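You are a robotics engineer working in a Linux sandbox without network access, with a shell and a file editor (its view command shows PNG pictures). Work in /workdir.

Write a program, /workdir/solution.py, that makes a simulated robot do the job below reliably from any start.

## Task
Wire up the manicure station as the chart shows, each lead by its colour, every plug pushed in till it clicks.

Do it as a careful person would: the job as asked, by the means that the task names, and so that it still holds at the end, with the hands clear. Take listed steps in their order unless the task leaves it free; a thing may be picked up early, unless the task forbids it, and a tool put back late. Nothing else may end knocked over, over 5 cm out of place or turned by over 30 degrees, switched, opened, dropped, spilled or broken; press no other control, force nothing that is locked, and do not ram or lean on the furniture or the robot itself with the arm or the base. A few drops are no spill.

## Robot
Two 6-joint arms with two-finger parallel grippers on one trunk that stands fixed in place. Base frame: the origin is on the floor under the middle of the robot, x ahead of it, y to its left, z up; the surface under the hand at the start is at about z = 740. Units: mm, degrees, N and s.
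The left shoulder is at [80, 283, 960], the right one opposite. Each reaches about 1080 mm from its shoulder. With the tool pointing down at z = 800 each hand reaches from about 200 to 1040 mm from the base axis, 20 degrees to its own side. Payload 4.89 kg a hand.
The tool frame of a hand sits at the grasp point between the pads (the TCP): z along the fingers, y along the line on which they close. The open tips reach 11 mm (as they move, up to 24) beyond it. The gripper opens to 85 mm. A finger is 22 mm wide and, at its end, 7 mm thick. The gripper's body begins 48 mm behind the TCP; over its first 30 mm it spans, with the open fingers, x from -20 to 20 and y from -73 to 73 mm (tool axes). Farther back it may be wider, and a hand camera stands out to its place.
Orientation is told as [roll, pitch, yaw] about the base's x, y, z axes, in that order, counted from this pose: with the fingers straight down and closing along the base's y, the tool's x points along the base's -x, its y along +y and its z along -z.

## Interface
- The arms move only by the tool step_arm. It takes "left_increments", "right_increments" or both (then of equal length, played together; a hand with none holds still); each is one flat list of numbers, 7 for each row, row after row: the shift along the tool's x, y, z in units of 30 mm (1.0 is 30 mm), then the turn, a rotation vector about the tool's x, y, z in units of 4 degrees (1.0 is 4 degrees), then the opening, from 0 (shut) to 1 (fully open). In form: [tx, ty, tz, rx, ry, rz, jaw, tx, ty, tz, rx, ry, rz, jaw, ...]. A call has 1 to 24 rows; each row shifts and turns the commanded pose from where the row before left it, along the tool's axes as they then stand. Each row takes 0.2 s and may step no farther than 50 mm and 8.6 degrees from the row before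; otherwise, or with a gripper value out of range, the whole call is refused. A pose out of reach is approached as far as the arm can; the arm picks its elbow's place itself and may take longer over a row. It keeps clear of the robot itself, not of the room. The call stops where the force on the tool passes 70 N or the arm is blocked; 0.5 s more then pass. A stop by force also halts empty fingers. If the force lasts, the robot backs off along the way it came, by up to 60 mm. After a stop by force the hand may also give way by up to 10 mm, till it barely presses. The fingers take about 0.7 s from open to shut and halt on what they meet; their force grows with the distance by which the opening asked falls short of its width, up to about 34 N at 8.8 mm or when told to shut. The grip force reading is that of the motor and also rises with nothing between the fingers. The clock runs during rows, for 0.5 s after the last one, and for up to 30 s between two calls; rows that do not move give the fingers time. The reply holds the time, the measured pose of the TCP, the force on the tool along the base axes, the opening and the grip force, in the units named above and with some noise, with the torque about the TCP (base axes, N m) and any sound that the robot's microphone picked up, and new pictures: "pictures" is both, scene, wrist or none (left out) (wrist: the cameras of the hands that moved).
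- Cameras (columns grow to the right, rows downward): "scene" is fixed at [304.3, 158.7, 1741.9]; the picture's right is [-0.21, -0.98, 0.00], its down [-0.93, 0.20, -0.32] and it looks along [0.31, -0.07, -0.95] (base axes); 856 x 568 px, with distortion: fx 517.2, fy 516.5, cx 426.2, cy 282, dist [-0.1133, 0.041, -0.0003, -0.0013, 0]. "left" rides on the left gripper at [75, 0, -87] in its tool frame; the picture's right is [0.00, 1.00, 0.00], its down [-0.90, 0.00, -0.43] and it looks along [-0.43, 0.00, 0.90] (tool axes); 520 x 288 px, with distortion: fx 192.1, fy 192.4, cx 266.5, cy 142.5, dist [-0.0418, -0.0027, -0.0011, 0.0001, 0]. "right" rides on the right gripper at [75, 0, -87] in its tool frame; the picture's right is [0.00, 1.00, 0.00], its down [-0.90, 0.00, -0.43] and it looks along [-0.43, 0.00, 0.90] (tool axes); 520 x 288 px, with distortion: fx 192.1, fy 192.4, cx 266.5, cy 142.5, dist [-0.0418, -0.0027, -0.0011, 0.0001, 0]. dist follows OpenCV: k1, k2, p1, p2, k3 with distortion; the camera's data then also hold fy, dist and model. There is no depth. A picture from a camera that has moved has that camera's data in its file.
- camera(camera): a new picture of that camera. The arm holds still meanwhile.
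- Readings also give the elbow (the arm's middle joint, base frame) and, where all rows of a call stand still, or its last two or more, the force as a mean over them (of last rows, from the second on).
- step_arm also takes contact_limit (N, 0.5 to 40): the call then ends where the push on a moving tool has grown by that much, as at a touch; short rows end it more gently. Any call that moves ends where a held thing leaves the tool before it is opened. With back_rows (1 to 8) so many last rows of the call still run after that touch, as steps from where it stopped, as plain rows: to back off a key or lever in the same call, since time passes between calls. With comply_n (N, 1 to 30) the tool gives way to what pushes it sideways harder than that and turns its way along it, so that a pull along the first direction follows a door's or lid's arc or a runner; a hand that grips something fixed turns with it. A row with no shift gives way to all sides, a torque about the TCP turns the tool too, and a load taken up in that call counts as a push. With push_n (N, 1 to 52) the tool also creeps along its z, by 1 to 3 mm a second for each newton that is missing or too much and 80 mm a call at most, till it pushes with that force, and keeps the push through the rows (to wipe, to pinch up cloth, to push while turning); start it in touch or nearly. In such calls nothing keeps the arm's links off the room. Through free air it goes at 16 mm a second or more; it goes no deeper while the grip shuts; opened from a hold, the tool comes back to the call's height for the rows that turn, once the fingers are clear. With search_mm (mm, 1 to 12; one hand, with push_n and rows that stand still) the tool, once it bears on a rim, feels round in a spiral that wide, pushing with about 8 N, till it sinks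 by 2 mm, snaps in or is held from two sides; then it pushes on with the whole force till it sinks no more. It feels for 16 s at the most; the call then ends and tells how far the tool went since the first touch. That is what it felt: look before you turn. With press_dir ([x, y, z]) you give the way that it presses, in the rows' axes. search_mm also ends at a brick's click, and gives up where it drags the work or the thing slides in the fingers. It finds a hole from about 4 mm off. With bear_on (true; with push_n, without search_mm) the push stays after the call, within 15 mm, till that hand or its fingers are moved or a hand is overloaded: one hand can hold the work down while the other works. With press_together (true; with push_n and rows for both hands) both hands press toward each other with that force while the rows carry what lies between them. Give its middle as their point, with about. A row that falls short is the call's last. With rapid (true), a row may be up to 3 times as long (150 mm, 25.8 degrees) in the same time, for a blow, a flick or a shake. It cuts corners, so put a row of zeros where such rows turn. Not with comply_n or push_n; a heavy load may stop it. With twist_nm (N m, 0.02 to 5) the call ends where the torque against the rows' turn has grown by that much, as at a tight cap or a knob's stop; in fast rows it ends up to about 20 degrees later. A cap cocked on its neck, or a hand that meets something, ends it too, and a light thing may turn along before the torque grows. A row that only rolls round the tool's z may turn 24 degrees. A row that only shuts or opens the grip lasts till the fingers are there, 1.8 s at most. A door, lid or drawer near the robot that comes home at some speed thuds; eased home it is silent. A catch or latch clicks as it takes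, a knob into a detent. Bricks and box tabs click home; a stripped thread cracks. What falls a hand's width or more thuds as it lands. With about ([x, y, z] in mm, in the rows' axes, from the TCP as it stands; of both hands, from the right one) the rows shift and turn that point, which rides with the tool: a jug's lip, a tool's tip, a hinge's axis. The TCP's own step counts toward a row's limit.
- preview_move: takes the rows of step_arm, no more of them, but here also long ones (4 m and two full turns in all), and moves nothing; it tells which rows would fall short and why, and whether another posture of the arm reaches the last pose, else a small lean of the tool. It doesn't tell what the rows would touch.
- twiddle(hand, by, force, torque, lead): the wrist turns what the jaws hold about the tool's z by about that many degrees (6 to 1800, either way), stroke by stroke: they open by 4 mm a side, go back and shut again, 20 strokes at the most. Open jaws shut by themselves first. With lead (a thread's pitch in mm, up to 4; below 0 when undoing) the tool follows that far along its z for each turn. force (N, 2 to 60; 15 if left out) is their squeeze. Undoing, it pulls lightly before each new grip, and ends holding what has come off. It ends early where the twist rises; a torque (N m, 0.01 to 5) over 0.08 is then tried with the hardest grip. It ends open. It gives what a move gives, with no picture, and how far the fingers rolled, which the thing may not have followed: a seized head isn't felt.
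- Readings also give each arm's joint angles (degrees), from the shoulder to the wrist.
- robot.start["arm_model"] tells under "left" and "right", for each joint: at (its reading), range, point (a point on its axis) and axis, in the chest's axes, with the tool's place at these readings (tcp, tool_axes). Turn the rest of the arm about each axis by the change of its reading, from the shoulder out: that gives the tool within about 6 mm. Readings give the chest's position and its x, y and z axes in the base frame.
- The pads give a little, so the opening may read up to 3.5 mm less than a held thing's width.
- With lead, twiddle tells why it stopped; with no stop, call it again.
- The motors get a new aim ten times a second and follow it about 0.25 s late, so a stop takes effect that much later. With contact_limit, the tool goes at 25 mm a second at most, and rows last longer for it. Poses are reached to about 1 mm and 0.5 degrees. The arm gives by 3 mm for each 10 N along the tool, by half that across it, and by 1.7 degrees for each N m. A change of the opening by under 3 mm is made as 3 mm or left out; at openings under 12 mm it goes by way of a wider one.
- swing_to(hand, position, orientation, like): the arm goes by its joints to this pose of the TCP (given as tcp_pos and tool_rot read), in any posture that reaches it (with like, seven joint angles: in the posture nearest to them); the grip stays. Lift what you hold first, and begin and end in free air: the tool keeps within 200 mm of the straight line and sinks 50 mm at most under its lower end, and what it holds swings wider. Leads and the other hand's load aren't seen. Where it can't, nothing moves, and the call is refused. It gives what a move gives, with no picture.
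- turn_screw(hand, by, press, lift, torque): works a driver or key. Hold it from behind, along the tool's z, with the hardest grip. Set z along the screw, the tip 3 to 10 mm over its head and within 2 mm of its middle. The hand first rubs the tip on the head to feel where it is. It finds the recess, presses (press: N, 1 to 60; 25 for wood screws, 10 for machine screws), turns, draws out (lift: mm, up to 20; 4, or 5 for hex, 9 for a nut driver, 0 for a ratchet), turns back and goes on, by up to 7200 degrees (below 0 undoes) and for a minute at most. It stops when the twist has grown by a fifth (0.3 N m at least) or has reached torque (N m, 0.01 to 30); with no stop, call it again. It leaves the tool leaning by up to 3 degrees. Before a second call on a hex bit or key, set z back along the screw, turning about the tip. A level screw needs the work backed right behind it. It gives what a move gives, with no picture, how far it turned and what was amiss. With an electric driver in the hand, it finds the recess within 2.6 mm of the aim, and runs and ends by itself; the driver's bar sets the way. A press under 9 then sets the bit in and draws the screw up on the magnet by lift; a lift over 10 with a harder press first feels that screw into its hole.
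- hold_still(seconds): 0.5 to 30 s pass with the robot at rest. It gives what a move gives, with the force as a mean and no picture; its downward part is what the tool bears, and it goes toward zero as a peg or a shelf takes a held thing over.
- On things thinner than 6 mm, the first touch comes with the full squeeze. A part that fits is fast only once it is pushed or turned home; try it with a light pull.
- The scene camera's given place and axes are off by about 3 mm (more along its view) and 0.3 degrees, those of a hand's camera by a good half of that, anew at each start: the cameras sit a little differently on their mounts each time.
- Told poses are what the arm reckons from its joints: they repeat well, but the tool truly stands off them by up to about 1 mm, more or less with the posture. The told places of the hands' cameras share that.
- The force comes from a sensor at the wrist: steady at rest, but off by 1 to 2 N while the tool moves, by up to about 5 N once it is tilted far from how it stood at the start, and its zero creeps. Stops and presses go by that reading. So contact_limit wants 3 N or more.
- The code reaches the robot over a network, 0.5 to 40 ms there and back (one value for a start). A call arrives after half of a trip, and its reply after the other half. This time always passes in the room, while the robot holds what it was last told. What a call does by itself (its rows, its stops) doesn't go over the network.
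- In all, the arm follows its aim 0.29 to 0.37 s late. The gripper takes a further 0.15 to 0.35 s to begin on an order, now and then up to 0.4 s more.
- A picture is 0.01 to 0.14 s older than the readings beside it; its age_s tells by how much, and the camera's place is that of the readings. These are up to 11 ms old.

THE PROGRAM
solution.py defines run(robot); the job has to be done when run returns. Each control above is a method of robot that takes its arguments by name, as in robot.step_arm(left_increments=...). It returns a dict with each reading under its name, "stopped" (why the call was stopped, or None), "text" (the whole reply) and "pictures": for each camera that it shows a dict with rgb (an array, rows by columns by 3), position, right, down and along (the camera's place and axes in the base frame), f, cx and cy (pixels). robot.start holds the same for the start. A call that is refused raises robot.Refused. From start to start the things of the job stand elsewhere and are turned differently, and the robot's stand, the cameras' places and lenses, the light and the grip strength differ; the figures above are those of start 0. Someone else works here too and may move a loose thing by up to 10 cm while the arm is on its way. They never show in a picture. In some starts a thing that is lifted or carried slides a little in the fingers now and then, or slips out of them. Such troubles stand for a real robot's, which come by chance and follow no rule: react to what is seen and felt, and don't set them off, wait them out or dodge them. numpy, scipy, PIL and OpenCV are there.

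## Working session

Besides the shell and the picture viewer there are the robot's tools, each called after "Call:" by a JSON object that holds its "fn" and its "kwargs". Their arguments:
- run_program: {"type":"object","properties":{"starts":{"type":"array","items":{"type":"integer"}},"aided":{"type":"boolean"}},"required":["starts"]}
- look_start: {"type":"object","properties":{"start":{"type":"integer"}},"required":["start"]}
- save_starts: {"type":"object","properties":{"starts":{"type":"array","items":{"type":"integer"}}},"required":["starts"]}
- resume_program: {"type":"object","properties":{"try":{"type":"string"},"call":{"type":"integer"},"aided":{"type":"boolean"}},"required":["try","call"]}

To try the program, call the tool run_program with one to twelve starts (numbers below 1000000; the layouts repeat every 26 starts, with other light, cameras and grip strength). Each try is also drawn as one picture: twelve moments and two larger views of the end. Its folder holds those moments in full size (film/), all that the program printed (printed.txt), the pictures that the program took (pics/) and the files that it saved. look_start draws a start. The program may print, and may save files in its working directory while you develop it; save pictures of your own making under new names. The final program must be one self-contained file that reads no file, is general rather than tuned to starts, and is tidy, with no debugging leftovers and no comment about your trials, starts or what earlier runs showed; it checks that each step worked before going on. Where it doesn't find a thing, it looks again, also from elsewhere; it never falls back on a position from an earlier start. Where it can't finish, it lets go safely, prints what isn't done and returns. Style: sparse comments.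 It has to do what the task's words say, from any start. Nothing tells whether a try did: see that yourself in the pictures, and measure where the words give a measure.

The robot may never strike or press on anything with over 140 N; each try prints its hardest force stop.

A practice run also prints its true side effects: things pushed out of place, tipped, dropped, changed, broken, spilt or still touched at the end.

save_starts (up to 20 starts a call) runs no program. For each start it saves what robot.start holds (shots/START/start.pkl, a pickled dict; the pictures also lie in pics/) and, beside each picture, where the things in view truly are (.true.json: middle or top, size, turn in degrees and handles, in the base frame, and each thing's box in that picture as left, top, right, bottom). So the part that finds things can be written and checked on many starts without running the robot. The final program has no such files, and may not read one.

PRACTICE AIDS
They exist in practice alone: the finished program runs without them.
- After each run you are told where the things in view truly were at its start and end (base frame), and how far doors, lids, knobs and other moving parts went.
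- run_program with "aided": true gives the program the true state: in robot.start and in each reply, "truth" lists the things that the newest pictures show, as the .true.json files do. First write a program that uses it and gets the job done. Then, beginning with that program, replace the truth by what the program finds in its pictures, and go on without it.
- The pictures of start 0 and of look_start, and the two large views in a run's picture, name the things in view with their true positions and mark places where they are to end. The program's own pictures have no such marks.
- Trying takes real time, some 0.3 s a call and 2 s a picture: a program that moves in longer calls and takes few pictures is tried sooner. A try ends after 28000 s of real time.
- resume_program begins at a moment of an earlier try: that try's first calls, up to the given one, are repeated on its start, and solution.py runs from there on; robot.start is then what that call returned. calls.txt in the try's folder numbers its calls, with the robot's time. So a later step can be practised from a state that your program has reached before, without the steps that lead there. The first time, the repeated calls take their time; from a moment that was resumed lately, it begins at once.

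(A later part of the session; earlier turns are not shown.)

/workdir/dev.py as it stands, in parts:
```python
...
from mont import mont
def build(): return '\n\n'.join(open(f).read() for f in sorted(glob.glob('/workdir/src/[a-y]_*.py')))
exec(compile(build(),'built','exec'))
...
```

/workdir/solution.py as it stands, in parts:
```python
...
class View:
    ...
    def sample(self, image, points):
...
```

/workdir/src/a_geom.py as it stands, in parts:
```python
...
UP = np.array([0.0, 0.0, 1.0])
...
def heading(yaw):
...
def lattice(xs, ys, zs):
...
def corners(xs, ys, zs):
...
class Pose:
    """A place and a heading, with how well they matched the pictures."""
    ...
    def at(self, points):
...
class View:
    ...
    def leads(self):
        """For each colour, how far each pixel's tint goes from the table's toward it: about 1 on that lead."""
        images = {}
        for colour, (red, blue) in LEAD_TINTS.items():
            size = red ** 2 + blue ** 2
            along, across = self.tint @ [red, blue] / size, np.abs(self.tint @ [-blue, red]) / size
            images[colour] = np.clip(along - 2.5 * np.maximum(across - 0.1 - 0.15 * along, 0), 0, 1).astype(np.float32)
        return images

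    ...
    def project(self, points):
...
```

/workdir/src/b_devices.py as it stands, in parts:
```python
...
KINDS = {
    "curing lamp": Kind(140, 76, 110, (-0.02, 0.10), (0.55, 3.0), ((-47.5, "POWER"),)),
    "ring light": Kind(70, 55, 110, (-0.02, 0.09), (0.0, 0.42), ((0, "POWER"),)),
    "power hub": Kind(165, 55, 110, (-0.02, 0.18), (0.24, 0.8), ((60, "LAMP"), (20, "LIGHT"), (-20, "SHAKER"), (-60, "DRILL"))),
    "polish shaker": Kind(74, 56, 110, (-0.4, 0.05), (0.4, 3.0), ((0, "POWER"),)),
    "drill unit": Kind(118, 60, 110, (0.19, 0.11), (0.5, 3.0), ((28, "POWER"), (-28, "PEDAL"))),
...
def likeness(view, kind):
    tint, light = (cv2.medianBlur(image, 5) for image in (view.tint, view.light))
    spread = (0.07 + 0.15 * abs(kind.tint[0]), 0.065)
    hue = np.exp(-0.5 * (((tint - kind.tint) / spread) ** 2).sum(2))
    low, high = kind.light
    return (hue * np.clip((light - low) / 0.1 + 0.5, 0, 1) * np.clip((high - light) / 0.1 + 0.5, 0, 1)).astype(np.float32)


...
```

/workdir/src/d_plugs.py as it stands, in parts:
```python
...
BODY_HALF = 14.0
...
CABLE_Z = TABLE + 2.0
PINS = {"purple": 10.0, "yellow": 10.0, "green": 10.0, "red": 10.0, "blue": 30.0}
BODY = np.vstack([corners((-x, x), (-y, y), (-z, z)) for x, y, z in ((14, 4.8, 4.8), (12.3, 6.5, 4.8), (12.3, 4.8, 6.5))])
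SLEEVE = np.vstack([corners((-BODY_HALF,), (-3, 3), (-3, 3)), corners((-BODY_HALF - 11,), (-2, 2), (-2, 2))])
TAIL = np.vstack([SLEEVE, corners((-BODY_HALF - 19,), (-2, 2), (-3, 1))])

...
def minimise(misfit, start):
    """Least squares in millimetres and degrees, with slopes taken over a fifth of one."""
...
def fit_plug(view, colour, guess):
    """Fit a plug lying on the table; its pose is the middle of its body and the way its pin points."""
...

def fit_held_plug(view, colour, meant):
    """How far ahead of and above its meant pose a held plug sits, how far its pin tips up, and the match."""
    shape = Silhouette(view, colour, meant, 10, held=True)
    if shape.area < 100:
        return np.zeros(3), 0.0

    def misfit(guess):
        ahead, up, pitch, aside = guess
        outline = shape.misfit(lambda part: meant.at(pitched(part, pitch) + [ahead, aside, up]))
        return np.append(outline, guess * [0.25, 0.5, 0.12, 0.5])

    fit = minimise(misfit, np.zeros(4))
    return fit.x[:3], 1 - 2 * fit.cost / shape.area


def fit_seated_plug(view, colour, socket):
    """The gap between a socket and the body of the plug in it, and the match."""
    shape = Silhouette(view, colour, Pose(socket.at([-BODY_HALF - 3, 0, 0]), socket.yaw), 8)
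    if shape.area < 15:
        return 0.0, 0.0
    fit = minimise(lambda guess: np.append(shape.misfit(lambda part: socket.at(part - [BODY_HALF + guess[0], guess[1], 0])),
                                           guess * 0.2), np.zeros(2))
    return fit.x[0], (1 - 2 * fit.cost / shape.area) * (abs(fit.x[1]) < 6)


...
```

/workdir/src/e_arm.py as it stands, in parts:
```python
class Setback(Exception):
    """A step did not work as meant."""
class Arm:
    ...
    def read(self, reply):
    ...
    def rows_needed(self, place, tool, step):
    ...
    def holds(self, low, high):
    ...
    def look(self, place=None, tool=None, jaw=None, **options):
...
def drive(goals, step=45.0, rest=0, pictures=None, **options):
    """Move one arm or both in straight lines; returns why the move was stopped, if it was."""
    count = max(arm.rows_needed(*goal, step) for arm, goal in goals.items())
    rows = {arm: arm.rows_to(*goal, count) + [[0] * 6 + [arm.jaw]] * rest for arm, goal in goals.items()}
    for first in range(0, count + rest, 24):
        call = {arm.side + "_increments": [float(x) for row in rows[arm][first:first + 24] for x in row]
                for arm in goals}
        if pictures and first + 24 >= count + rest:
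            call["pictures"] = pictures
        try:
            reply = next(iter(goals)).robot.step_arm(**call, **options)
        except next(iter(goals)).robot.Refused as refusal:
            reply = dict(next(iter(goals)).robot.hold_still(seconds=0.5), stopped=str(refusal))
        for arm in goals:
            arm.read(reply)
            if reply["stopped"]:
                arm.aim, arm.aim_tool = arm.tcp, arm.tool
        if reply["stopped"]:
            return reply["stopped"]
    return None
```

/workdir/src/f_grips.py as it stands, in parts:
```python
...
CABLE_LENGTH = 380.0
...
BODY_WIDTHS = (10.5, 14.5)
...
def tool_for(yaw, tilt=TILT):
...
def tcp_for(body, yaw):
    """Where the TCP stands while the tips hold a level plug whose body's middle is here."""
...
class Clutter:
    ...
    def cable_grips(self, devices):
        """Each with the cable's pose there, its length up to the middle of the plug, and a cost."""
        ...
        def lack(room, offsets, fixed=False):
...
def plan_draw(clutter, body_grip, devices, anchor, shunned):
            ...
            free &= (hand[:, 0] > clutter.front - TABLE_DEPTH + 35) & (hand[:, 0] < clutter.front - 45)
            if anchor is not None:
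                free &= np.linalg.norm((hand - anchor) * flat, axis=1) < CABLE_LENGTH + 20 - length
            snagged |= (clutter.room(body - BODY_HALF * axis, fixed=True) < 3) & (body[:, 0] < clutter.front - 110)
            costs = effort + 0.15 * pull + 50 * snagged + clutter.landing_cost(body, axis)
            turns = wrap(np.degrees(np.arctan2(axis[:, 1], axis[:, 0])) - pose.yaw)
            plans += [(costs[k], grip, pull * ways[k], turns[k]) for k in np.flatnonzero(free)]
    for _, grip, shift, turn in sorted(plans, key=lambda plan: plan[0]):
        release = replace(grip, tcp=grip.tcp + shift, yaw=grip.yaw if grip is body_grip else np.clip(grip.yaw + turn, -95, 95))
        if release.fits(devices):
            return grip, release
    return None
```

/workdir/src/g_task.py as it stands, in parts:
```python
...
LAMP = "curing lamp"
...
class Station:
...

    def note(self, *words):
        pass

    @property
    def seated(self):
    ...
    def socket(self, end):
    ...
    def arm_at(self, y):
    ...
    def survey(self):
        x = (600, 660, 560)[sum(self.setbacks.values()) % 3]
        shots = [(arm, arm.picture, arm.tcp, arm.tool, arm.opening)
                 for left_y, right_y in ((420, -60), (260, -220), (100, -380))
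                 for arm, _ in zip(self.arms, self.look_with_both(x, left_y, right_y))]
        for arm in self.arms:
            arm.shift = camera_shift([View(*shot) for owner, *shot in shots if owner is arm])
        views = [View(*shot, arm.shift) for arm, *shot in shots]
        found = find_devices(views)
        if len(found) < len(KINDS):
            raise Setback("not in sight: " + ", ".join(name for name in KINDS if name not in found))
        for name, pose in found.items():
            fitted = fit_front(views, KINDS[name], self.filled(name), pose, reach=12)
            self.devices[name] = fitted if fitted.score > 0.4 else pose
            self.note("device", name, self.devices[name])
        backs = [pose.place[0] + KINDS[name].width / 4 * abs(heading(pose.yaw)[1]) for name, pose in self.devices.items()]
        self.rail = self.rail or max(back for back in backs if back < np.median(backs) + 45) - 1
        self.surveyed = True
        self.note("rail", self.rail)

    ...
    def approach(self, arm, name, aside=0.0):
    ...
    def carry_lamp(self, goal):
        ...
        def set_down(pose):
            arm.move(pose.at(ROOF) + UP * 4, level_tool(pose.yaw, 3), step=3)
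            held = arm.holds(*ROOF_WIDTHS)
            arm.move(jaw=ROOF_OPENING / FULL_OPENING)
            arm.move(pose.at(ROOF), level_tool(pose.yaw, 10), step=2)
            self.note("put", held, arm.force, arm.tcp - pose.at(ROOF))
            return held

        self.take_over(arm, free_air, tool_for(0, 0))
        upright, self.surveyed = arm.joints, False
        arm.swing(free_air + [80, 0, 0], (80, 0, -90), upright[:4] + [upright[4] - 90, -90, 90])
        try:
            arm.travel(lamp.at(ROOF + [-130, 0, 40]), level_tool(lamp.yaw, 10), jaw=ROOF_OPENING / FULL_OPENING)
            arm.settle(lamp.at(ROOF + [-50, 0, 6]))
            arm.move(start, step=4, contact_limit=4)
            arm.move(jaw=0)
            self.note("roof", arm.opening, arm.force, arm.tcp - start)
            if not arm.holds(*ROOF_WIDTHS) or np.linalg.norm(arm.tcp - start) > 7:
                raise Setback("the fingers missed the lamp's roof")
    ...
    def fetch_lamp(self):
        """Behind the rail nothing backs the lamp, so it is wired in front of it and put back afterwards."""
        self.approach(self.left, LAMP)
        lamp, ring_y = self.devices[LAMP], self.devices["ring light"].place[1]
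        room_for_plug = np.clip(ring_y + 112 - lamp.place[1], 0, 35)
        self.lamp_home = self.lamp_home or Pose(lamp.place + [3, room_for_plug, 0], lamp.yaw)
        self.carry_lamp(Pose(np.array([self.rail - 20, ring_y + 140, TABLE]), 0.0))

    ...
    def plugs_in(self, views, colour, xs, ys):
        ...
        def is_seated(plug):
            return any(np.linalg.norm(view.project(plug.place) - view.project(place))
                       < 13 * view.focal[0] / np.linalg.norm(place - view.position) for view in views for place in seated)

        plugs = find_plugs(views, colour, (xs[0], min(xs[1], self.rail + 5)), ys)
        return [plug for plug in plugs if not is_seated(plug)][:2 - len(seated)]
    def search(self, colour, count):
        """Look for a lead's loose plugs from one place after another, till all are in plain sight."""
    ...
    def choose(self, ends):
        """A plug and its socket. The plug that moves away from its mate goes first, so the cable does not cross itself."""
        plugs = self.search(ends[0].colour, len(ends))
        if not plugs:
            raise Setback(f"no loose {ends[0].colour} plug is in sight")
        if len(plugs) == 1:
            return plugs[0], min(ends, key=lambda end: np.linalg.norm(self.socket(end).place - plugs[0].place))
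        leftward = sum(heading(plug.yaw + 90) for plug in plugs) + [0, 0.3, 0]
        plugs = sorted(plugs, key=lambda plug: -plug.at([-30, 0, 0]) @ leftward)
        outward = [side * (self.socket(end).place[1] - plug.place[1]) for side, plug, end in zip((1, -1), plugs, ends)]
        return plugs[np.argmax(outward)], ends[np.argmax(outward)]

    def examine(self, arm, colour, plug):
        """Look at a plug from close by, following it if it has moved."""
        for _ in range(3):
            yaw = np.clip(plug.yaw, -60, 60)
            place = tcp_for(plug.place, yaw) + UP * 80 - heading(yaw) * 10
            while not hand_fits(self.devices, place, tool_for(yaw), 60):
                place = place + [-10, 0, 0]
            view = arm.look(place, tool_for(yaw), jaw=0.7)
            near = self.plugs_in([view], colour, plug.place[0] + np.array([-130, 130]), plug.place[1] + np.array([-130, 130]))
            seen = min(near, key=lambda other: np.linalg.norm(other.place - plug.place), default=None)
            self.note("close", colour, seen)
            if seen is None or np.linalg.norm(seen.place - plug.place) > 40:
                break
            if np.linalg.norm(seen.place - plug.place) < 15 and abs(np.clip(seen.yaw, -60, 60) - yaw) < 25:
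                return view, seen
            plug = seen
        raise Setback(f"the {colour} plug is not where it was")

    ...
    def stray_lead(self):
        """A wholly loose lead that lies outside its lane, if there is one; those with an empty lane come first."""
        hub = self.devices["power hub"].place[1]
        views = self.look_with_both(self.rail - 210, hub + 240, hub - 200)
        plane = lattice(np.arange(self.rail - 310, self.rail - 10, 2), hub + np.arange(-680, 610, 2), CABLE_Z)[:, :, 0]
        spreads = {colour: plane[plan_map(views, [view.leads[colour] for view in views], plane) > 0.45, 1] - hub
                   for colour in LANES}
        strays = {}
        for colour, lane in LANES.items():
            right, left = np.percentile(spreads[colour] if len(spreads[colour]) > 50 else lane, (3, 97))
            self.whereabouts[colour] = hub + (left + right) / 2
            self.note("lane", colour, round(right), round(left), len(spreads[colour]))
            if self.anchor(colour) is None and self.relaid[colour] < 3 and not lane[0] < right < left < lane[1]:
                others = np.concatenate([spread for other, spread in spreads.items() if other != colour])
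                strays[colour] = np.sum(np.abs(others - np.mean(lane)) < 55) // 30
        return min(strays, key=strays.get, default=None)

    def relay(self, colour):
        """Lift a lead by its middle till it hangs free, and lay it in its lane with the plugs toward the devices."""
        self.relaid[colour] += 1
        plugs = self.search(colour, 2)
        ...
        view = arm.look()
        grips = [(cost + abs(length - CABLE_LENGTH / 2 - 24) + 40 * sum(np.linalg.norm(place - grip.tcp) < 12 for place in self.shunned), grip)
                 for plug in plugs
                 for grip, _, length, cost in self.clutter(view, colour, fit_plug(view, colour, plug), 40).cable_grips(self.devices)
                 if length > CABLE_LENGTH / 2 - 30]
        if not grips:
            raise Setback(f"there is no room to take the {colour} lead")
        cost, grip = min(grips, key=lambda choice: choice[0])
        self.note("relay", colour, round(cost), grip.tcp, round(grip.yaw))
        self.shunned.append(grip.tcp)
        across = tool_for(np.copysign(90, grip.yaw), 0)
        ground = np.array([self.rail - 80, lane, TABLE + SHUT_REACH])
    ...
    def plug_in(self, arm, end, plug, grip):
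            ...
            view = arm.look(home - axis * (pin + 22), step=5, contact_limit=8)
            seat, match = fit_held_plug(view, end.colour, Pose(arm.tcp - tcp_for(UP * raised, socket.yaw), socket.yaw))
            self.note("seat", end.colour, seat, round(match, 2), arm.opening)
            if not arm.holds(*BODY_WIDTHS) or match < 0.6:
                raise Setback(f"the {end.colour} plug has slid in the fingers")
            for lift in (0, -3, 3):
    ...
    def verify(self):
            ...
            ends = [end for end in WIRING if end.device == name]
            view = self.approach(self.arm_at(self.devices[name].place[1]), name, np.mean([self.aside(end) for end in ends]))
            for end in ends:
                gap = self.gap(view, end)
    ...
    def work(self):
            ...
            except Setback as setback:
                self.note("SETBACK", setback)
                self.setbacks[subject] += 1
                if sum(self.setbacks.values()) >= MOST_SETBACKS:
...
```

```bash
cd /workdir && python - <<'P'
import glob,re,numpy as np
rows=[]
for d in sorted(glob.glob('runs/01[568]_*')+glob.glob('runs/021_*')):
    L=open(d+'/log.txt').read().split('\n')
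    for i,l in enumerate(L):
        m=re.search(r'seat (\w+) \[(.*?)\] (\S+) (\S+)',l)
        if m:
            j=i+1; n=0; first=None; tries=1; prev=None; snap=False
            while j<len(L) and re.search(r'\] (push|heard|stopped)',L[j]):
                p=re.search(r'push \[(.*?)\] \[(.*?)\]',L[j])
                if p:
                    x=float(p[1].split()[0]); 
                    if prev is not None and x<prev-2.0: tries+=1
                    prev=x
                snap|='snap' in L[j]; j+=1
            rows.append((d[5:],m[1],*map(float,m[2].split()),float(m[3]),float(m[4]),tries,snap))
A=np.array([r[2:] for r in rows],float); np.set_printoptions(precision=2,suppress=True)
print(len(A)); print(np.percentile(A,(0,1,5,50,95,99,100),axis=0))
for r in rows:
    if r[-2]>1 or not r[-1] or abs(r[3])>1.8 or abs(r[4])>8: print(r)
P
grep -h SETBACK runs/01[56]_*/log.txt | sed 's/.*SETBACK//' | sort | uniq -c | sort -rn
```

```text
318
[[-1.6  -4.4  -8.6   0.89 12.7   1.    0.  ]
 [-0.57 -4.3  -6.3   0.92 12.7   1.    1.  ]
 [ 0.5  -3.6  -5.31  0.93 12.7   1.    1.  ]
 [ 2.7  -2.2  -0.6   0.97 12.9   1.    1.  ]
 [ 4.6  -0.49  2.91  0.98 13.3   1.    1.  ]
 [ 5.3   0.38  3.9   0.99 13.3   1.    1.  ]
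 [ 6.3   1.1   5.    0.99 13.3   1.    1.  ]]
('015_start54', 'blue', 3.7, -2.7, -2.5, 0.95, 12.9, 1, True)
('015_start54', 'blue', 2.9, -3.2, -3.2, 0.95, 12.9, 1, True)
('015_start54', 'green', 1.4, -2.0, -1.6, 0.98, 12.9, 1, True)
('015_start54', 'green', 5.1, -3.1, 3.9, 0.94, 12.9, 1, True)
('015_start54', 'red', 1.1, -1.9, -1.0, 0.97, 13.3, 1, True)
('015_start54', 'purple', 1.6, -2.4, -2.1, 0.96, 13.3, 1, True)
('015_start54', 'yellow', 2.5, -2.2, -1.9, 0.97, 13.3, 1, True)
('015_start54', 'yellow', 1.9, -2.4, -0.2, 0.97, 12.9, 1, True)
('015_start55', 'blue', 3.6, -3.5, -2.0, 0.95, 12.7, 1, True)
('015_start55', 'blue', 4.4, -3.3, 0.7, 0.95, 12.7, 1, True)
('015_start55', 'green', 4.9, -3.8, 2.3, 0.96, 12.7, 1, True)
('015_start55', 'green', 4.4, -2.7, 2.2, 0.94, 12.7, 1, True)
('015_start55', 'red', 2.5, -2.8, 1.8, 0.97, 12.7, 1, True)
('015_start55', 'red', 2.2, -2.4, 3.9, 0.98, 12.7, 1, True)
('015_start55', 'purple', 1.4, -2.5, 2.9, 0.98, 12.7, 1, True)
('015_start55', 'purple', 2.0, -2.7, -1.0, 0.96, 12.7, 1, True)
('015_start55', 'yellow', 4.2, -3.3, -0.8, 0.97, 12.7, 1, True)
('015_start56', 'blue', 3.5, -2.6, -6.9, 0.95, 13.3, 1, True)
('015_start56', 'green', 4.3, -2.6, -0.1, 0.96, 12.9, 1, True)
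('015_start56', 'purple', 1.6, -2.1, 0.4, 0.98, 12.9, 1, True)
('015_start56', 'purple', 3.4, -2.9, -0.9, 0.96, 12.9, 1, True)
('015_start56', 'yellow', 1.8, -2.0, 1.1, 0.97, 12.9, 1, True)
('015_start56', 'yellow', 3.0, -2.3, 0.3, 0.97, 12.9, 1, True)
('015_start63', 'blue', 3.2, -3.1, -2.1, 0.93, 12.9, 1, True)
('015_start63', 'purple', 3.5, -3.0, 0.8, 0.97, 12.9, 1, True)
('015_start63', 'purple', 3.6, -4.2, -1.7, 0.95, 13.3, 1, True)
('015_start63', 'yellow', 4.3, -3.3, -0.0, 0.97, 12.9, 1, True)
('015_start63', 'yellow', 3.5, -3.6, 3.0, 0.96, 12.9, 1, True)
('015_start64', 'blue', 0.2, -0.1, -8.6, 0.95, 12.8, 1, True)
('015_start64', 'purple', 2.4, -2.2, -2.2, 0.96, 13.2, 1, True)
('015_start66', 'blue', 4.6, -2.7, -0.8, 0.95, 12.7, 1, True)
('015_start66', 'blue', 5.3, -4.4, -2.2, 0.93, 12.7, 1, True)
('015_start66', 'green', 5.3, -4.0, 4.0, 0.94, 13.3, 1, True)
('015_start66', 'green', 3.2, -3.0, -1.8, 0.97, 12.7, 1, True)
('015_start66', 'red', 3.7, -2.8, 0.4, 0.95, 12.7, 1, True)
('015_start66', 'red', 2.4, -2.1, 0.5, 0.98, 13.3, 1, True)
('015_start66', 'purple', 2.0, -2.1, -0.7, 0.98, 13.3, 1, True)
('015_start66', 'purple', 3.0, -2.9, -3.6, 0.96, 12.7, 1, True)
('015_start66', 'yellow', 3.1, -3.1, -0.4, 0.97, 13.3, 1, True)
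('015_start66', 'yellow', 3.9, -2.5, 1.8, 0.96, 13.3, 1, True)
('015_start68', 'blue', 2.3, -3.0, -4.6, 0.97, 12.8, 1, True)
('015_start68', 'green', 4.1, -2.9, 0.3, 0.98, 12.8, 1, True)
('015_start68', 'green', 3.3, -2.6, 3.7, 0.95, 12.8, 1, True)
('015_start68', 'red', 3.7, -1.9, 0.1, 0.97, 12.8, 1, True)
('015_start68', 'purple', 2.2, -2.6, -1.3, 0.95, 12.8, 1, True)
('015_start68', 'yellow', 1.6, -1.9, 1.5, 0.96, 13.3, 1, True)
('015_start70', 'blue', 3.2, -2.8, -5.6, 0.95, 13.2, 1, True)
('015_start70', 'blue', 2.5, -2.3, -3.0, 0.95, 12.9, 1, True)
('015_start70', 'green', 4.2, -3.3, -0.3, 0.95, 12.9, 1, True)
('015_start70', 'green', 3.9, -3.4, 3.0, 0.94, 13.2, 1, True)
('015_start70', 'red', 3.3, -2.8, -0.5, 0.96, 13.2, 1, True)
('015_start70', 'purple', 2.3, -3.0, -1.4, 0.97, 12.9, 1, True)
('015_start70', 'yellow', 3.5, -2.7, 0.3, 0.97, 13.2, 1, True)
('015_start71', 'blue', 1.9, -2.4, -3.9, 0.97, 12.8, 1, True)
('015_start71', 'green', 4.5, -3.1, 2.6, 0.96, 13.1, 1, True)
('015_start71', 'green', 3.5, -2.7, 2.2, 0.97, 13.1, 1, True)
('015_start71', 'purple', 3.9, -3.2, -3.2, 0.96, 13.1, 1, True)
('015_start73', 'green', 2.2, -2.3, 0.0, 0.96, 12.8, 1, True)
('015_start75', 'blue', 2.5, -2.3, -5.9, 0.95, 12.8, 1, True)
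('015_start75', 'green', 3.2, -2.1, 0.8, 0.97, 12.8, 1, True)
('015_start75', 'red', 1.8, -1.9, -1.7, 0.97, 12.8, 1, True)
('015_start75', 'purple', 2.2, -2.0, -0.6, 0.98, 12.8, 1, True)
('015_start75', 'purple', 2.8, -3.1, -3.9, 0.96, 12.8, 1, True)
('015_start75', 'yellow', 2.3, -2.1, -1.7, 0.98, 12.8, 1, True)
('015_start75', 'yellow', 2.6, -2.5, 0.1, 0.96, 13.1, 1, True)
('015_start76', 'blue', 4.1, -2.2, -0.7, 0.97, 13.2, 1, True)
('015_start76', 'blue', 6.3, -3.5, -3.3, 0.94, 12.7, 1, True)
('015_start76', 'green', 2.8, -2.3, -0.9, 0.96, 12.7, 1, True)
('015_start76', 'green', 4.0, -3.3, 5.0, 0.95, 12.7, 1, True)
('015_start76', 'red', 3.7, -2.6, 1.5, 0.97, 12.7, 1, True)
('015_start76', 'red', 2.2, -1.6, -4.6, 0.97, 13.2, 1, False)
('015_start76', 'purple', 3.2, -3.0, -2.2, 0.95, 13.2, 1, True)
('015_start76', 'yellow', 2.2, -2.1, -0.8, 0.97, 12.7, 1, True)
('015_start76', 'yellow', 3.8, -3.5, 1.1, 0.96, 12.7, 1, True)
('016_start78', 'blue', 3.5, -2.4, -0.4, 0.93, 12.7, 1, True)
('016_start78', 'blue', 3.8, -3.0, -3.3, 0.92, 13.3, 1, True)
('016_start78', 'green', 3.1, -3.2, -1.1, 0.95, 12.7, 1, True)
('016_start78', 'green', 2.6, -2.8, 3.1, 0.93, 13.3, 1, True)
('016_start78', 'red', 3.1, -1.9, -1.3, 0.94, 12.7, 1, True)
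('016_start78', 'red', 1.4, -2.0, -1.2, 0.99, 13.3, 1, True)
('016_start78', 'yellow', 4.0, -2.5, 1.2, 0.97, 12.7, 1, True)
('016_start78', 'yellow', 2.5, -2.1, 2.1, 0.97, 12.7, 1, True)
('016_start78', 'purple', 3.9, -2.7, 1.0, 0.97, 12.7, 1, True)
('016_start78', 'purple', 2.8, -3.1, -1.6, 0.95, 13.3, 1, True)
('016_start81', 'blue', 4.3, -3.9, -3.2, 0.92, 12.8, 1, True)
('016_start81', 'blue', 2.7, -2.5, 0.0, 0.96, 13.3, 1, True)
('016_start81', 'green', 2.9, -2.8, -0.5, 0.97, 13.3, 1, True)
('016_start81', 'green', 2.9, -2.8, 2.6, 0.95, 12.8, 1, True)
('016_start81', 'yellow', 3.3, -2.9, 1.0, 0.97, 12.8, 1, True)
('016_start81', 'purple', 2.2, -2.4, -3.7, 0.96, 12.8, 1, True)
('016_start83', 'blue', 2.1, -2.3, -5.1, 0.95, 12.9, 1, True)
('016_start83', 'green', 4.0, -3.1, 0.3, 0.96, 12.9, 1, True)
('016_start83', 'red', 2.1, -2.1, -1.1, 0.97, 12.9, 1, True)
('016_start83', 'red', 2.5, -2.1, -0.5, 0.98, 13.2, 1, True)
('016_start83', 'yellow', 2.8, -2.0, 1.1, 0.98, 12.9, 1, True)
('016_start83', 'yellow', 4.4, -2.4, 2.9, 0.95, 12.9, 1, True)
('016_start83', 'purple', 2.7, -2.1, 1.3, 0.98, 13.2, 1, True)
('016_start83', 'purple', 3.2, -2.8, -0.2, 0.96, 12.9, 1, True)
('016_start85', 'blue', 3.8, -2.4, -6.1, 0.94, 13.2, 1, True)
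('016_start85', 'green', 3.2, -2.1, 2.2, 0.97, 12.8, 1, True)
('016_start85', 'green', 3.1, -2.2, -5.0, 0.96, 13.2, 1, True)
('016_start85', 'purple', 1.9, -2.3, -2.1, 0.97, 12.8, 1, True)
('016_start86', 'blue', 1.6, -2.0, -2.1, 0.98, 13.3, 1, True)
('016_start86', 'blue', 4.0, -4.4, -0.9, 0.94, 12.7, 1, True)
('016_start86', 'green', 3.5, -3.2, 2.2, 0.97, 12.7, 1, True)
('016_start86', 'green', 4.2, -2.9, 2.1, 0.95, 12.7, 1, True)
('016_start86', 'red', 3.4, -2.6, 0.7, 0.96, 12.7, 1, True)
('016_start86', 'red', 3.5, -2.2, 2.4, 0.97, 12.7, 1, True)
('016_start86', 'yellow', 1.8, -2.2, 2.1, 0.96, 12.7, 1, True)
('016_start86', 'purple', 2.2, -2.9, -2.1, 0.96, 12.7, 1, True)
('016_start87', 'blue', 3.0, -2.8, -5.8, 0.95, 13.1, 1, True)
('016_start87', 'green', 3.3, -2.7, -0.3, 0.97, 13.1, 1, True)
('016_start87', 'green', 4.0, -2.4, 1.9, 0.95, 13.1, 1, True)
('016_start87', 'red', 2.5, -2.1, -2.3, 0.97, 12.8, 1, True)
('016_start87', 'red', 3.5, -2.0, 1.4, 0.96, 12.8, 1, True)
('016_start87', 'yellow', 3.6, -3.0, 0.3, 0.97, 13.1, 1, True)
('016_start87', 'purple', 3.2, -3.5, -1.7, 0.96, 13.1, 1, True)
('016_start88', 'blue', 4.1, -3.2, -5.2, 0.93, 12.7, 1, True)
('016_start88', 'blue', 4.4, -3.3, -1.4, 0.95, 12.7, 1, True)
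('016_start88', 'green', 5.4, -4.3, 1.8, 0.94, 12.7, 1, True)
('016_start88', 'green', 5.1, -4.0, 3.5, 0.94, 13.3, 1, True)
('016_start88', 'red', 3.0, -3.0, 0.4, 0.96, 12.7, 1, True)
('016_start88', 'red', 5.0, -2.5, 2.2, 0.97, 13.3, 1, True)
('016_start88', 'yellow', 3.7, -3.2, -0.2, 0.97, 12.7, 1, True)
('016_start88', 'yellow', 4.7, -3.3, 2.5, 0.96, 12.7, 1, True)
('016_start88', 'purple', 3.4, -3.0, 2.0, 0.97, 12.7, 1, True)
('016_start88', 'purple', 4.6, -3.9, 1.3, 0.95, 13.3, 1, True)
('016_start91', 'blue', 3.3, -2.0, -2.3, 0.95, 13.3, 1, True)
('016_start91', 'green', 2.5, -1.9, 0.8, 0.97, 13.3, 1, True)
('016_start91', 'yellow', 1.5, -1.9, -0.9, 0.99, 12.9, 1, True)
('016_start91', 'purple', 1.7, -2.4, -2.5, 0.98, 13.3, 1, True)
('016_start93', 'blue', 3.1, -3.2, -3.6, 0.94, 12.7, 1, True)
('016_start93', 'blue', 2.3, -2.1, -2.0, 0.97, 12.7, 1, True)
('016_start93', 'green', 4.2, -4.1, 0.3, 0.96, 12.7, 1, True)
('016_start93', 'green', 4.2, -3.5, 3.1, 0.95, 12.7, 1, True)
('016_start93', 'red', 2.3, -2.3, 0.1, 0.97, 12.7, 1, True)
('016_start93', 'red', 3.5, -1.9, 0.4, 0.98, 12.7, 1, True)
('016_start93', 'yellow', 1.8, -2.2, -0.5, 0.98, 13.2, 1, True)
('016_start93', 'yellow', 3.5, -2.5, 2.8, 0.97, 12.7, 1, True)
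('016_start93', 'purple', 3.1, -2.4, 1.4, 0.98, 12.7, 1, True)
('016_start93', 'purple', 3.3, -3.2, -1.5, 0.97, 12.7, 1, True)
('016_start95', 'blue', 4.1, -2.9, 0.9, 0.94, 12.9, 1, True)
('016_start95', 'blue', 4.9, -4.3, -1.0, 0.89, 12.9, 1, True)
('016_start95', 'green', 3.4, -3.2, 1.2, 0.97, 12.9, 1, True)
('016_start95', 'green', 3.3, -2.7, 3.5, 0.95, 13.3, 1, True)
('016_start95', 'red', 2.0, -2.9, -0.6, 0.96, 12.9, 1, True)
('016_start95', 'red', 3.9, -2.7, 2.3, 0.98, 13.3, 1, True)
('016_start95', 'yellow', 2.6, -2.3, 0.6, 0.98, 12.9, 1, True)
('016_start95', 'yellow', 4.9, -3.4, 3.9, 0.97, 13.3, 1, True)
('016_start95', 'purple', 3.4, -3.0, -0.9, 0.96, 12.9, 1, True)
('016_start98', 'blue', 2.7, -2.6, -4.2, 0.95, 12.9, 1, True)
('016_start98', 'blue', 3.1, -2.1, -6.3, 0.95, 13.2, 1, True)
('016_start98', 'green', 3.7, -3.2, -0.4, 0.97, 12.9, 1, True)
('016_start98', 'green', 3.9, -2.5, 1.7, 0.95, 13.2, 1, True)
('016_start98', 'red', 2.6, -2.5, -1.1, 0.98, 12.9, 1, True)
('016_start98', 'yellow', 2.1, -2.9, -0.3, 0.98, 12.9, 1, True)
('016_start98', 'yellow', 3.8, -3.2, 0.6, 0.94, 13.2, 1, True)
('016_start98', 'purple', 2.3, -2.4, -1.2, 0.97, 12.9, 1, True)
('016_start98', 'purple', 4.5, -3.9, -1.2, 0.95, 12.9, 1, True)
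('016_start99', 'yellow', 3.4, -2.5, -0.5, 0.97, 12.9, 1, True)
('016_start99', 'purple', 2.3, -2.7, -2.1, 0.97, 12.9, 1, True)
('018_start1', 'blue', 5.8, -4.3, -4.0, 0.91, 12.8, 1, True)
('018_start1', 'blue', 4.6, -3.1, -0.4, 0.95, 12.8, 1, True)
('018_start1', 'green', 4.9, -3.6, 0.1, 0.96, 12.8, 1, True)
('018_start1', 'green', 5.3, -2.4, -2.6, 0.94, 12.8, 1, True)
('018_start1', 'red', 2.7, -1.9, -2.2, 0.95, 12.8, 1, True)
('018_start1', 'red', 2.9, -2.4, -0.1, 0.98, 13.2, 1, True)
('018_start1', 'yellow', 3.2, -2.8, -1.5, 0.98, 12.8, 1, True)
('018_start1', 'yellow', 3.7, -3.6, 2.8, 0.97, 12.8, 1, True)
('018_start1', 'purple', 3.8, -3.4, 1.1, 0.97, 12.8, 1, True)
('018_start1', 'purple', 3.7, -3.8, 1.1, 0.96, 12.8, 1, True)
('018_start114', 'blue', 3.5, -2.5, -5.3, 0.92, 12.7, 1, True)
('018_start114', 'blue', 2.4, -2.0, -1.3, 0.96, 12.7, 1, True)
('018_start114', 'green', 4.0, -2.6, 3.2, 0.94, 13.3, 1, True)
('018_start114', 'yellow', 3.6, -2.2, -0.5, 0.98, 12.7, 1, True)
('018_start114', 'yellow', 3.9, -3.2, 2.6, 0.97, 13.3, 1, True)
('018_start114', 'purple', 2.7, -2.4, 1.4, 0.98, 12.7, 1, True)
('018_start114', 'purple', 4.8, -3.7, -2.2, 0.96, 13.3, 1, True)
('018_start27', 'blue', 3.4, -2.6, -4.8, 0.92, 12.8, 1, True)
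('018_start27', 'yellow', 3.5, -2.2, 3.3, 0.97, 13.2, 1, True)
('018_start53', 'red', 2.7, -2.3, 1.1, 0.98, 13.0, 1, True)
('018_start53', 'yellow', 3.6, -2.9, 0.6, 0.98, 13.0, 1, True)
('018_start53', 'yellow', 3.4, -3.1, 2.8, 0.97, 13.3, 1, True)
('018_start53', 'purple', 2.4, -0.9, -7.6, 0.98, 13.0, 1, False)
('018_start53', 'purple', 3.5, -3.2, -0.3, 0.97, 13.3, 1, True)
('021_start105', 'blue', 3.5, -2.2, -5.4, 0.92, 12.8, 1, True)
('021_start105', 'blue', 4.5, -2.0, -1.1, 0.95, 12.8, 1, True)
('021_start105', 'green', 3.4, -2.6, 1.8, 0.97, 12.8, 1, True)
('021_start105', 'red', 0.5, -2.2, -0.8, 0.98, 13.2, 1, True)
('021_start105', 'yellow', 2.7, -2.8, -0.5, 0.97, 12.8, 1, True)
('021_start105', 'yellow', 2.7, -3.0, 1.4, 0.97, 13.2, 1, True)
('021_start105', 'purple', 1.7, -2.4, -1.5, 0.97, 13.2, 1, True)
('021_start27', 'blue', 2.5, -2.1, -5.1, 0.92, 12.8, 1, True)
('021_start27', 'purple', 3.1, -2.2, -2.8, 0.95, 12.8, 1, True)
('021_start53', 'green', 2.9, -2.0, -0.7, 0.97, 13.3, 1, True)
('021_start53', 'yellow', 3.8, -2.5, -0.7, 0.97, 13.0, 1, True)
('021_start53', 'yellow', 3.9, -2.5, 2.4, 0.97, 13.0, 1, True)
('021_start53', 'purple', 3.2, -2.0, 1.3, 0.98, 13.0, 1, True)
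('021_start53', 'purple', 4.3, -3.1, -1.4, 0.95, 13.0, 1, True)
('021_start79', 'blue', 3.6, -2.5, -6.2, 0.94, 13.3, 1, True)
('021_start79', 'blue', 3.4, -2.1, -1.4, 0.96, 12.7, 1, True)
('021_start79', 'green', 3.4, -2.2, -2.4, 0.96, 13.3, 1, True)
('021_start79', 'green', 2.7, -2.2, 2.5, 0.95, 13.3, 1, True)
('021_start79', 'red', 2.7, -2.1, -2.4, 0.96, 12.7, 1, True)
('021_start79', 'yellow', 2.5, -2.0, 0.4, 0.97, 12.7, 1, True)
('021_start79', 'purple', 2.9, -2.4, -1.2, 0.96, 12.7, 1, True)
     16  there is no room to take the yellow lead
```

```bash
cd /workdir && cp -r src src_run021 && python - <<'P'
def sub(path, pairs):
    s=open(path).read()
    for a,b in pairs:
        assert s.count(a)==1,(path,a,s.count(a))
        s=s.replace(a,b)
    open(path,'w').write(s)

sub('src/d_plugs.py',[
('''def fit_held_plug(view, colour, meant):
    """How far ahead of and above its meant pose a held plug sits, how far its pin tips up, and the match."""
''','''def match_held_plug(view, colour, meant):
    """How well the picture shows a plug in the fingers, in about the pose that it is meant to have."""
'''),
("        return np.zeros(3), 0.0\n","        return 0.0\n"),
('''    fit = minimise(misfit, np.zeros(4))
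    return fit.x[:3], 1 - 2 * fit.cost / shape.area
''','''    return 1 - 2 * minimise(misfit, np.zeros(4)).cost / shape.area
'''),
('''BODY = np.vstack([corners((-x, x), (-y, y), (-z, z)) for x, y, z in ((14, 4.8, 4.8), (12.3, 6.5, 4.8), (12.3, 4.8, 6.5))])
''','''BODY = np.vstack([corners((-x, x), (-y, y), (-z, z))
                  for x, y, z in ((14, 4.8, 4.8), (12.3, 6.5, 4.8), (12.3, 4.8, 6.5))])
'''),
('''    fit = minimise(lambda guess: np.append(shape.misfit(lambda part: socket.at(part - [BODY_HALF + guess[0], guess[1], 0])),
                                           guess * 0.2), np.zeros(2))
''','''
    def misfit(guess):
        gap, aside = guess
        return np.append(shape.misfit(lambda part: socket.at(part - [BODY_HALF + gap, aside, 0])), guess * 0.2)

    fit = minimise(misfit, np.zeros(2))
'''),
])
sub('src/f_grips.py',[
('''        release = replace(grip, tcp=grip.tcp + shift, yaw=grip.yaw if grip is body_grip else np.clip(grip.yaw + turn, -95, 95))
''','''        yaw = grip.yaw if grip is body_grip else np.clip(grip.yaw + turn, -95, 95)
        release = replace(grip, tcp=grip.tcp + shift, yaw=yaw)
'''),
])
sub('src/b_devices.py',[
('''(0.24, 0.8), ((60, "LAMP"), (20, "LIGHT"), (-20, "SHAKER"), (-60, "DRILL"))),''','''(0.24, 0.8),
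                      ((60, "LAMP"), (20, "LIGHT"), (-20, "SHAKER"), (-60, "DRILL"))),'''),
('''    return (hue * np.clip((light - low) / 0.1 + 0.5, 0, 1) * np.clip((high - light) / 0.1 + 0.5, 0, 1)).astype(np.float32)
''','''    within = np.clip((light - low) / 0.1 + 0.5, 0, 1) * np.clip((high - light) / 0.1 + 0.5, 0, 1)
    return (hue * within).astype(np.float32)
'''),
])
sub('src/a_geom.py',[
('''            images[colour] = np.clip(along - 2.5 * np.maximum(across - 0.1 - 0.15 * along, 0), 0, 1).astype(np.float32)
''','''            astray = np.maximum(across - 0.1 - 0.15 * along, 0)
            images[colour] = np.clip(along - 2.5 * astray, 0, 1).astype(np.float32)
'''),
])
sub('src/e_arm.py',[
('''    count = max(arm.rows_needed(*goal, step) for arm, goal in goals.items())
''','''    robot = next(iter(goals)).robot
    count = max(arm.rows_needed(*goal, step) for arm, goal in goals.items())
'''),
('''            reply = next(iter(goals)).robot.step_arm(**call, **options)
        except next(iter(goals)).robot.Refused as refusal:
            reply = dict(next(iter(goals)).robot.hold_still(seconds=0.5), stopped=str(refusal))
''','''            reply = robot.step_arm(**call, **options)
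        except robot.Refused as refusal:
            reply = dict(robot.hold_still(seconds=0.5), stopped=str(refusal))
'''),
])
sub('src/g_task.py',[
('''            seat, match = fit_held_plug(view, end.colour, Pose(arm.tcp - tcp_for(UP * raised, socket.yaw), socket.yaw))
            self.note("seat", end.colour, seat, round(match, 2), arm.opening)
            if not arm.holds(*BODY_WIDTHS) or match < 0.6:
''','''            meant = Pose(arm.tcp - tcp_for(UP * raised, socket.yaw), socket.yaw)
            if not arm.holds(*BODY_WIDTHS) or match_held_plug(view, end.colour, meant) < 0.6:
'''),
('''        grips = [(cost + abs(length - CABLE_LENGTH / 2 - 24) + 40 * sum(np.linalg.norm(place - grip.tcp) < 12 for place in self.shunned), grip)
                 for plug in plugs
                 for grip, _, length, cost in self.clutter(view, colour, fit_plug(view, colour, plug), 40).cable_grips(self.devices)
                 if length > CABLE_LENGTH / 2 - 30]
        if not grips:
            raise Setback(f"there is no room to take the {colour} lead")
        cost, grip = min(grips, key=lambda choice: choice[0])
        self.note("relay", colour, round(cost), grip.tcp, round(grip.yaw))
        self.shunned.append(grip.tcp)
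''','''        grip = self.middle_grip(arm.look(), colour, plugs)
        self.note("relay", colour, grip.tcp, round(grip.yaw))
        self.shunned.append(grip.tcp)
'''),
('''tool_for(0, 0))
        view = arm.look()
        grip = self.middle''','''tool_for(0, 0))
        grip = self.middle'''),
('''    def relay(self, colour):
''','''    def middle_grip(self, view, colour, plugs):
        choices = []
        for plug in plugs:
            clutter = self.clutter(view, colour, fit_plug(view, colour, plug), 40)
            for grip, _, length, cost in clutter.cable_grips(self.devices):
                tried = sum(np.linalg.norm(place - grip.tcp) < 12 for place in self.shunned)
                if length > CABLE_LENGTH / 2 - 30:
                    choices.append((cost + abs(length - CABLE_LENGTH / 2 - 24) + 40 * tried, grip))
        if not choices:
            raise Setback(f"there is no room to take the {colour} lead")
        return min(choices, key=lambda choice: choice[0])[1]

    def relay(self, colour):
'''),
('''        backs = [pose.place[0] + KINDS[name].width / 4 * abs(heading(pose.yaw)[1]) for name, pose in self.devices.items()]
''','''        backs = [pose.place[0] + KINDS[name].width / 4 * abs(heading(pose.yaw)[1])
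                 for name, pose in self.devices.items()]
'''),
('''            return any(np.linalg.norm(view.project(plug.place) - view.project(place))
                       < 13 * view.focal[0] / np.linalg.norm(place - view.position) for view in views for place in seated)
''','''            return any(np.linalg.norm(view.project(plug.place) - view.project(place))
                       < 13 * view.focal[0] / np.linalg.norm(place - view.position)
                       for view in views for place in seated)
'''),
('''"""A plug and its socket. The plug that moves away from its mate goes first, so the cable does not cross itself."""''',
 '''"""A plug and its socket. The one that moves away from its mate goes first, so the cable makes no loop."""'''),
('''            near = self.plugs_in([view], colour, plug.place[0] + np.array([-130, 130]), plug.place[1] + np.array([-130, 130]))
''','''            near = self.plugs_in([view], colour, *(plug.place[:2, None] + [-130, 130]))
'''),
('''        plane = lattice(np.arange(self.rail - 310, self.rail - 10, 2), hub + np.arange(-680, 610, 2), CABLE_Z)[:, :, 0]
''','''        plane = lattice(self.rail + np.arange(-310, -10, 2), hub + np.arange(-680, 610, 2), CABLE_Z)[:, :, 0]
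'''),
('''            view = self.approach(self.arm_at(self.devices[name].place[1]), name, np.mean([self.aside(end) for end in ends]))
''','''            middle = np.mean([self.aside(end) for end in ends])
            view = self.approach(self.arm_at(self.devices[name].place[1]), name, middle)
'''),
('''                self.note("SETBACK", setback)
''','''                print("Setback:", setback)
                self.note("SETBACK", setback)
'''),
])
P
cat > mk.sh <<'E'
#!/bin/bash
cd /workdir
python - "$@" <<'P'
import glob,sys,re
final='final' in sys.argv
fs=sorted(glob.glob('src/[a-y]_*.py'))+([] if final else sorted(glob.glob('src/z_*.py')))
s='\n\n\n'.join(open(f).read().strip('\n') for f in fs)+'\n'
if final:
    s=s.replace("    def note(self, *words):\n        pass\n\n","")
    s=re.sub(r'(?m)^ *self\.note\(.*\)\n','',s)
    assert 'note(' not in s
open('solution.py','w').write(s)
compile(s,'s','exec')
P
E
./mk.sh final; wc -l solution.py; awk 'length>120{print FILENAME": "FNR": "length}' solution.py; python -m pyflakes solution.py 2>&1 | head; python - <<'P'
import ast,re
s=open('/workdir/solution.py').read(); t=ast.parse(s)
from collections import Counter
loads=Counter(n.id for n in ast.walk(t) if isinstance(n,ast.Name) and isinstance(n.ctx,ast.Load))+Counter(n.attr for n in ast.walk(t) if isinstance(n,ast.Attribute) and isinstance(n.ctx,ast.Load))
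for n in ast.walk(t):
    if isinstance(n,(ast.FunctionDef,ast.ClassDef)) and not loads[n.name]: print('unused def',n.name)
    if isinstance(n,ast.Name) and isinstance(n.ctx,ast.Store) and not loads[n.id]: print('unused name',n.id,n.lineno)
    if isinstance(n,ast.Attribute) and isinstance(n.ctx,ast.Store) and not loads[n.attr]: print('unused attr',n.attr,n.lineno)
for f in ast.walk(t):
    if isinstance(f,ast.FunctionDef):
        L={n.id for n in ast.walk(f) if isinstance(n,ast.Name) and isinstance(n.ctx,ast.Load)}
        S={n.id for n in ast.walk(f) if isinstance(n,ast.Name) and isinstance(n.ctx,ast.Store)}|{a.arg for a in f.args.args}
        if S-L-{'_','self'}: print(f.name,S-L)
P
```

```text
1327 solution.py
solution.py: 455: 122
solution.py: 761: 121
python3.13: No module named pyflakes
unused def run
unused def __init__
unused def __init__
unused def __init__
unused def __init__
unused def __init__
unused name _ 518
unused name _ 475
unused name _ 585
unused name _ 792
unused name _ 1059
unused name _ 1177
unused name _ 1283
unused name _ 718
unused name _ 1110
unused name _ 1261
unused name _ 869
unused name _ 344
```

```bash
cd /workdir && sed -n '455p;761p' solution.py; sed -n 1255,1327p solution.py
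```

```text
    return max(views, key=lambda view: view.sample(view.clear, box).mean() - np.linalg.norm(place - view.position) / 1000)
        return (5 * lack(34, (-14, -2, 10)) + 3 * lack(14, (BODY_HALF + self.pin,)) + 4 * lack(16, (-30, -42, -54), True)
        start = home - heading(socket.yaw) * (gap + 5)
        arm.travel(start + UP * 45, tool_for(socket.yaw), 18 / FULL_OPENING)
        with self.handling(arm):
            if arm.move(start, step=4, contact_limit=5):
                raise Setback("something lies under the fingers")
            arm.move(jaw=7 / FULL_OPENING)
            clicked, _ = self.push(arm, end, home, 52)
        if not clicked:
            gap = self.gap(self.inspect(arm, end.device, self.aside(end)), end)
            if gap is None or gap > 3:
                raise Setback(f"the {end.colour} plug does not click into the {end.device}")
        self.stuck.remove(end)
        self.done.add(end)

    def verify(self):
        """Look at every socket once more, and take those off the list whose plug has come out."""
        for name in KINDS:
            ends = [end for end in WIRING if end.device == name]
            middle = np.mean([self.aside(end) for end in ends])
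            view = self.approach(self.arm_at(self.devices[name].place[1]), name, middle)
            for end in ends:
                gap = self.gap(view, end)
                if gap is None or gap > 5:
                    self.done.remove(end)
                    self.stuck.add(end)
                    self.surveyed = False

    def work(self):
        for _ in range(MOST_ROUNDS):
            subject = None
            try:
                if not self.surveyed:
                    self.survey()
                    self.square_devices()
                stuck = [end for end in WIRING if end in self.stuck and self.setbacks[end] < 3]
                if len(self.done) == len(WIRING):
                    self.verify()
                    if self.stuck:
                        continue
                    if not self.lamp_home or self.behind_rail(LAMP) or self.setbacks[LAMP] > 1:
                        return
                    subject = LAMP
                    self.carry_lamp(self.lamp_home)
                elif stuck:
                    subject = stuck[0]
                    self.press_home(subject)
                elif len(self.seated) < len(WIRING):
                    ends = self.next_ends()
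                    subject = ends[0].colour
                    if len(ends) == 2 and (stray := self.stray_lead()):
                        subject = None
                        self.relay(stray)
                        continue
                    plug, end = self.choose(ends)
                    self.connect(plug, end)
                else:
                    return
            except Setback as setback:
                print("Setback:", setback)
                self.setbacks[subject] += 1
                if sum(self.setbacks.values()) >= MOST_SETBACKS:
                    return


def run(robot):
    station = Station(robot)
    station.work()
    drive({arm: (np.array([540.0, 300.0 * arm.outward, 1000.0]), tool_for(0, 10)) for arm in station.arms})
    for end in WIRING:
        if end not in station.done:
            print(f"Not done: the {end.colour} lead to {end.label} on the {end.device}")
    if station.lamp_home and not station.behind_rail(LAMP):
        print("Not done: putting the curing lamp back behind the rail")
```

```bash
cd /workdir && python - <<'P'
def sub(path, pairs):
    s=open(path).read()
    for a,b in pairs:
        assert s.count(a)==1,(path,a,s.count(a))
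        s=s.replace(a,b)
    open(path,'w').write(s)
sub('src/d_plugs.py',[('''    return max(views, key=lambda view: view.sample(view.clear, box).mean() - np.linalg.norm(place - view.position) / 1000)
''','''    return max(views, key=lambda view: view.sample(view.clear, box).mean()
               - np.linalg.norm(place - view.position) / 1000)
''')])
sub('src/f_grips.py',[('''        return (5 * lack(34, (-14, -2, 10)) + 3 * lack(14, (BODY_HALF + self.pin,)) + 4 * lack(16, (-30, -42, -54), True)
                + 0.3 * turned''','''        return (5 * lack(34, (-14, -2, 10)) + 3 * lack(14, (BODY_HALF + self.pin,))
                + 4 * lack(16, (-30, -42, -54), fixed=True)
                + 0.3 * turned''')])
sub('src/g_task.py',[('''        self.approach(self.left, LAMP)
''','''        self.surveyed = False
        self.approach(self.left, LAMP)
'''),("            except Setback as setback:\n                print","            except (Setback, ValueError, cv2.error) as setback:\n                print")])
P
./mk.sh final; awk 'length>120' solution.py | wc -l; md5sum solution.py; cp solution.py final_v1.py
```

```text
0
d80658fd556bb588c98776922875a05a  solution.py
```

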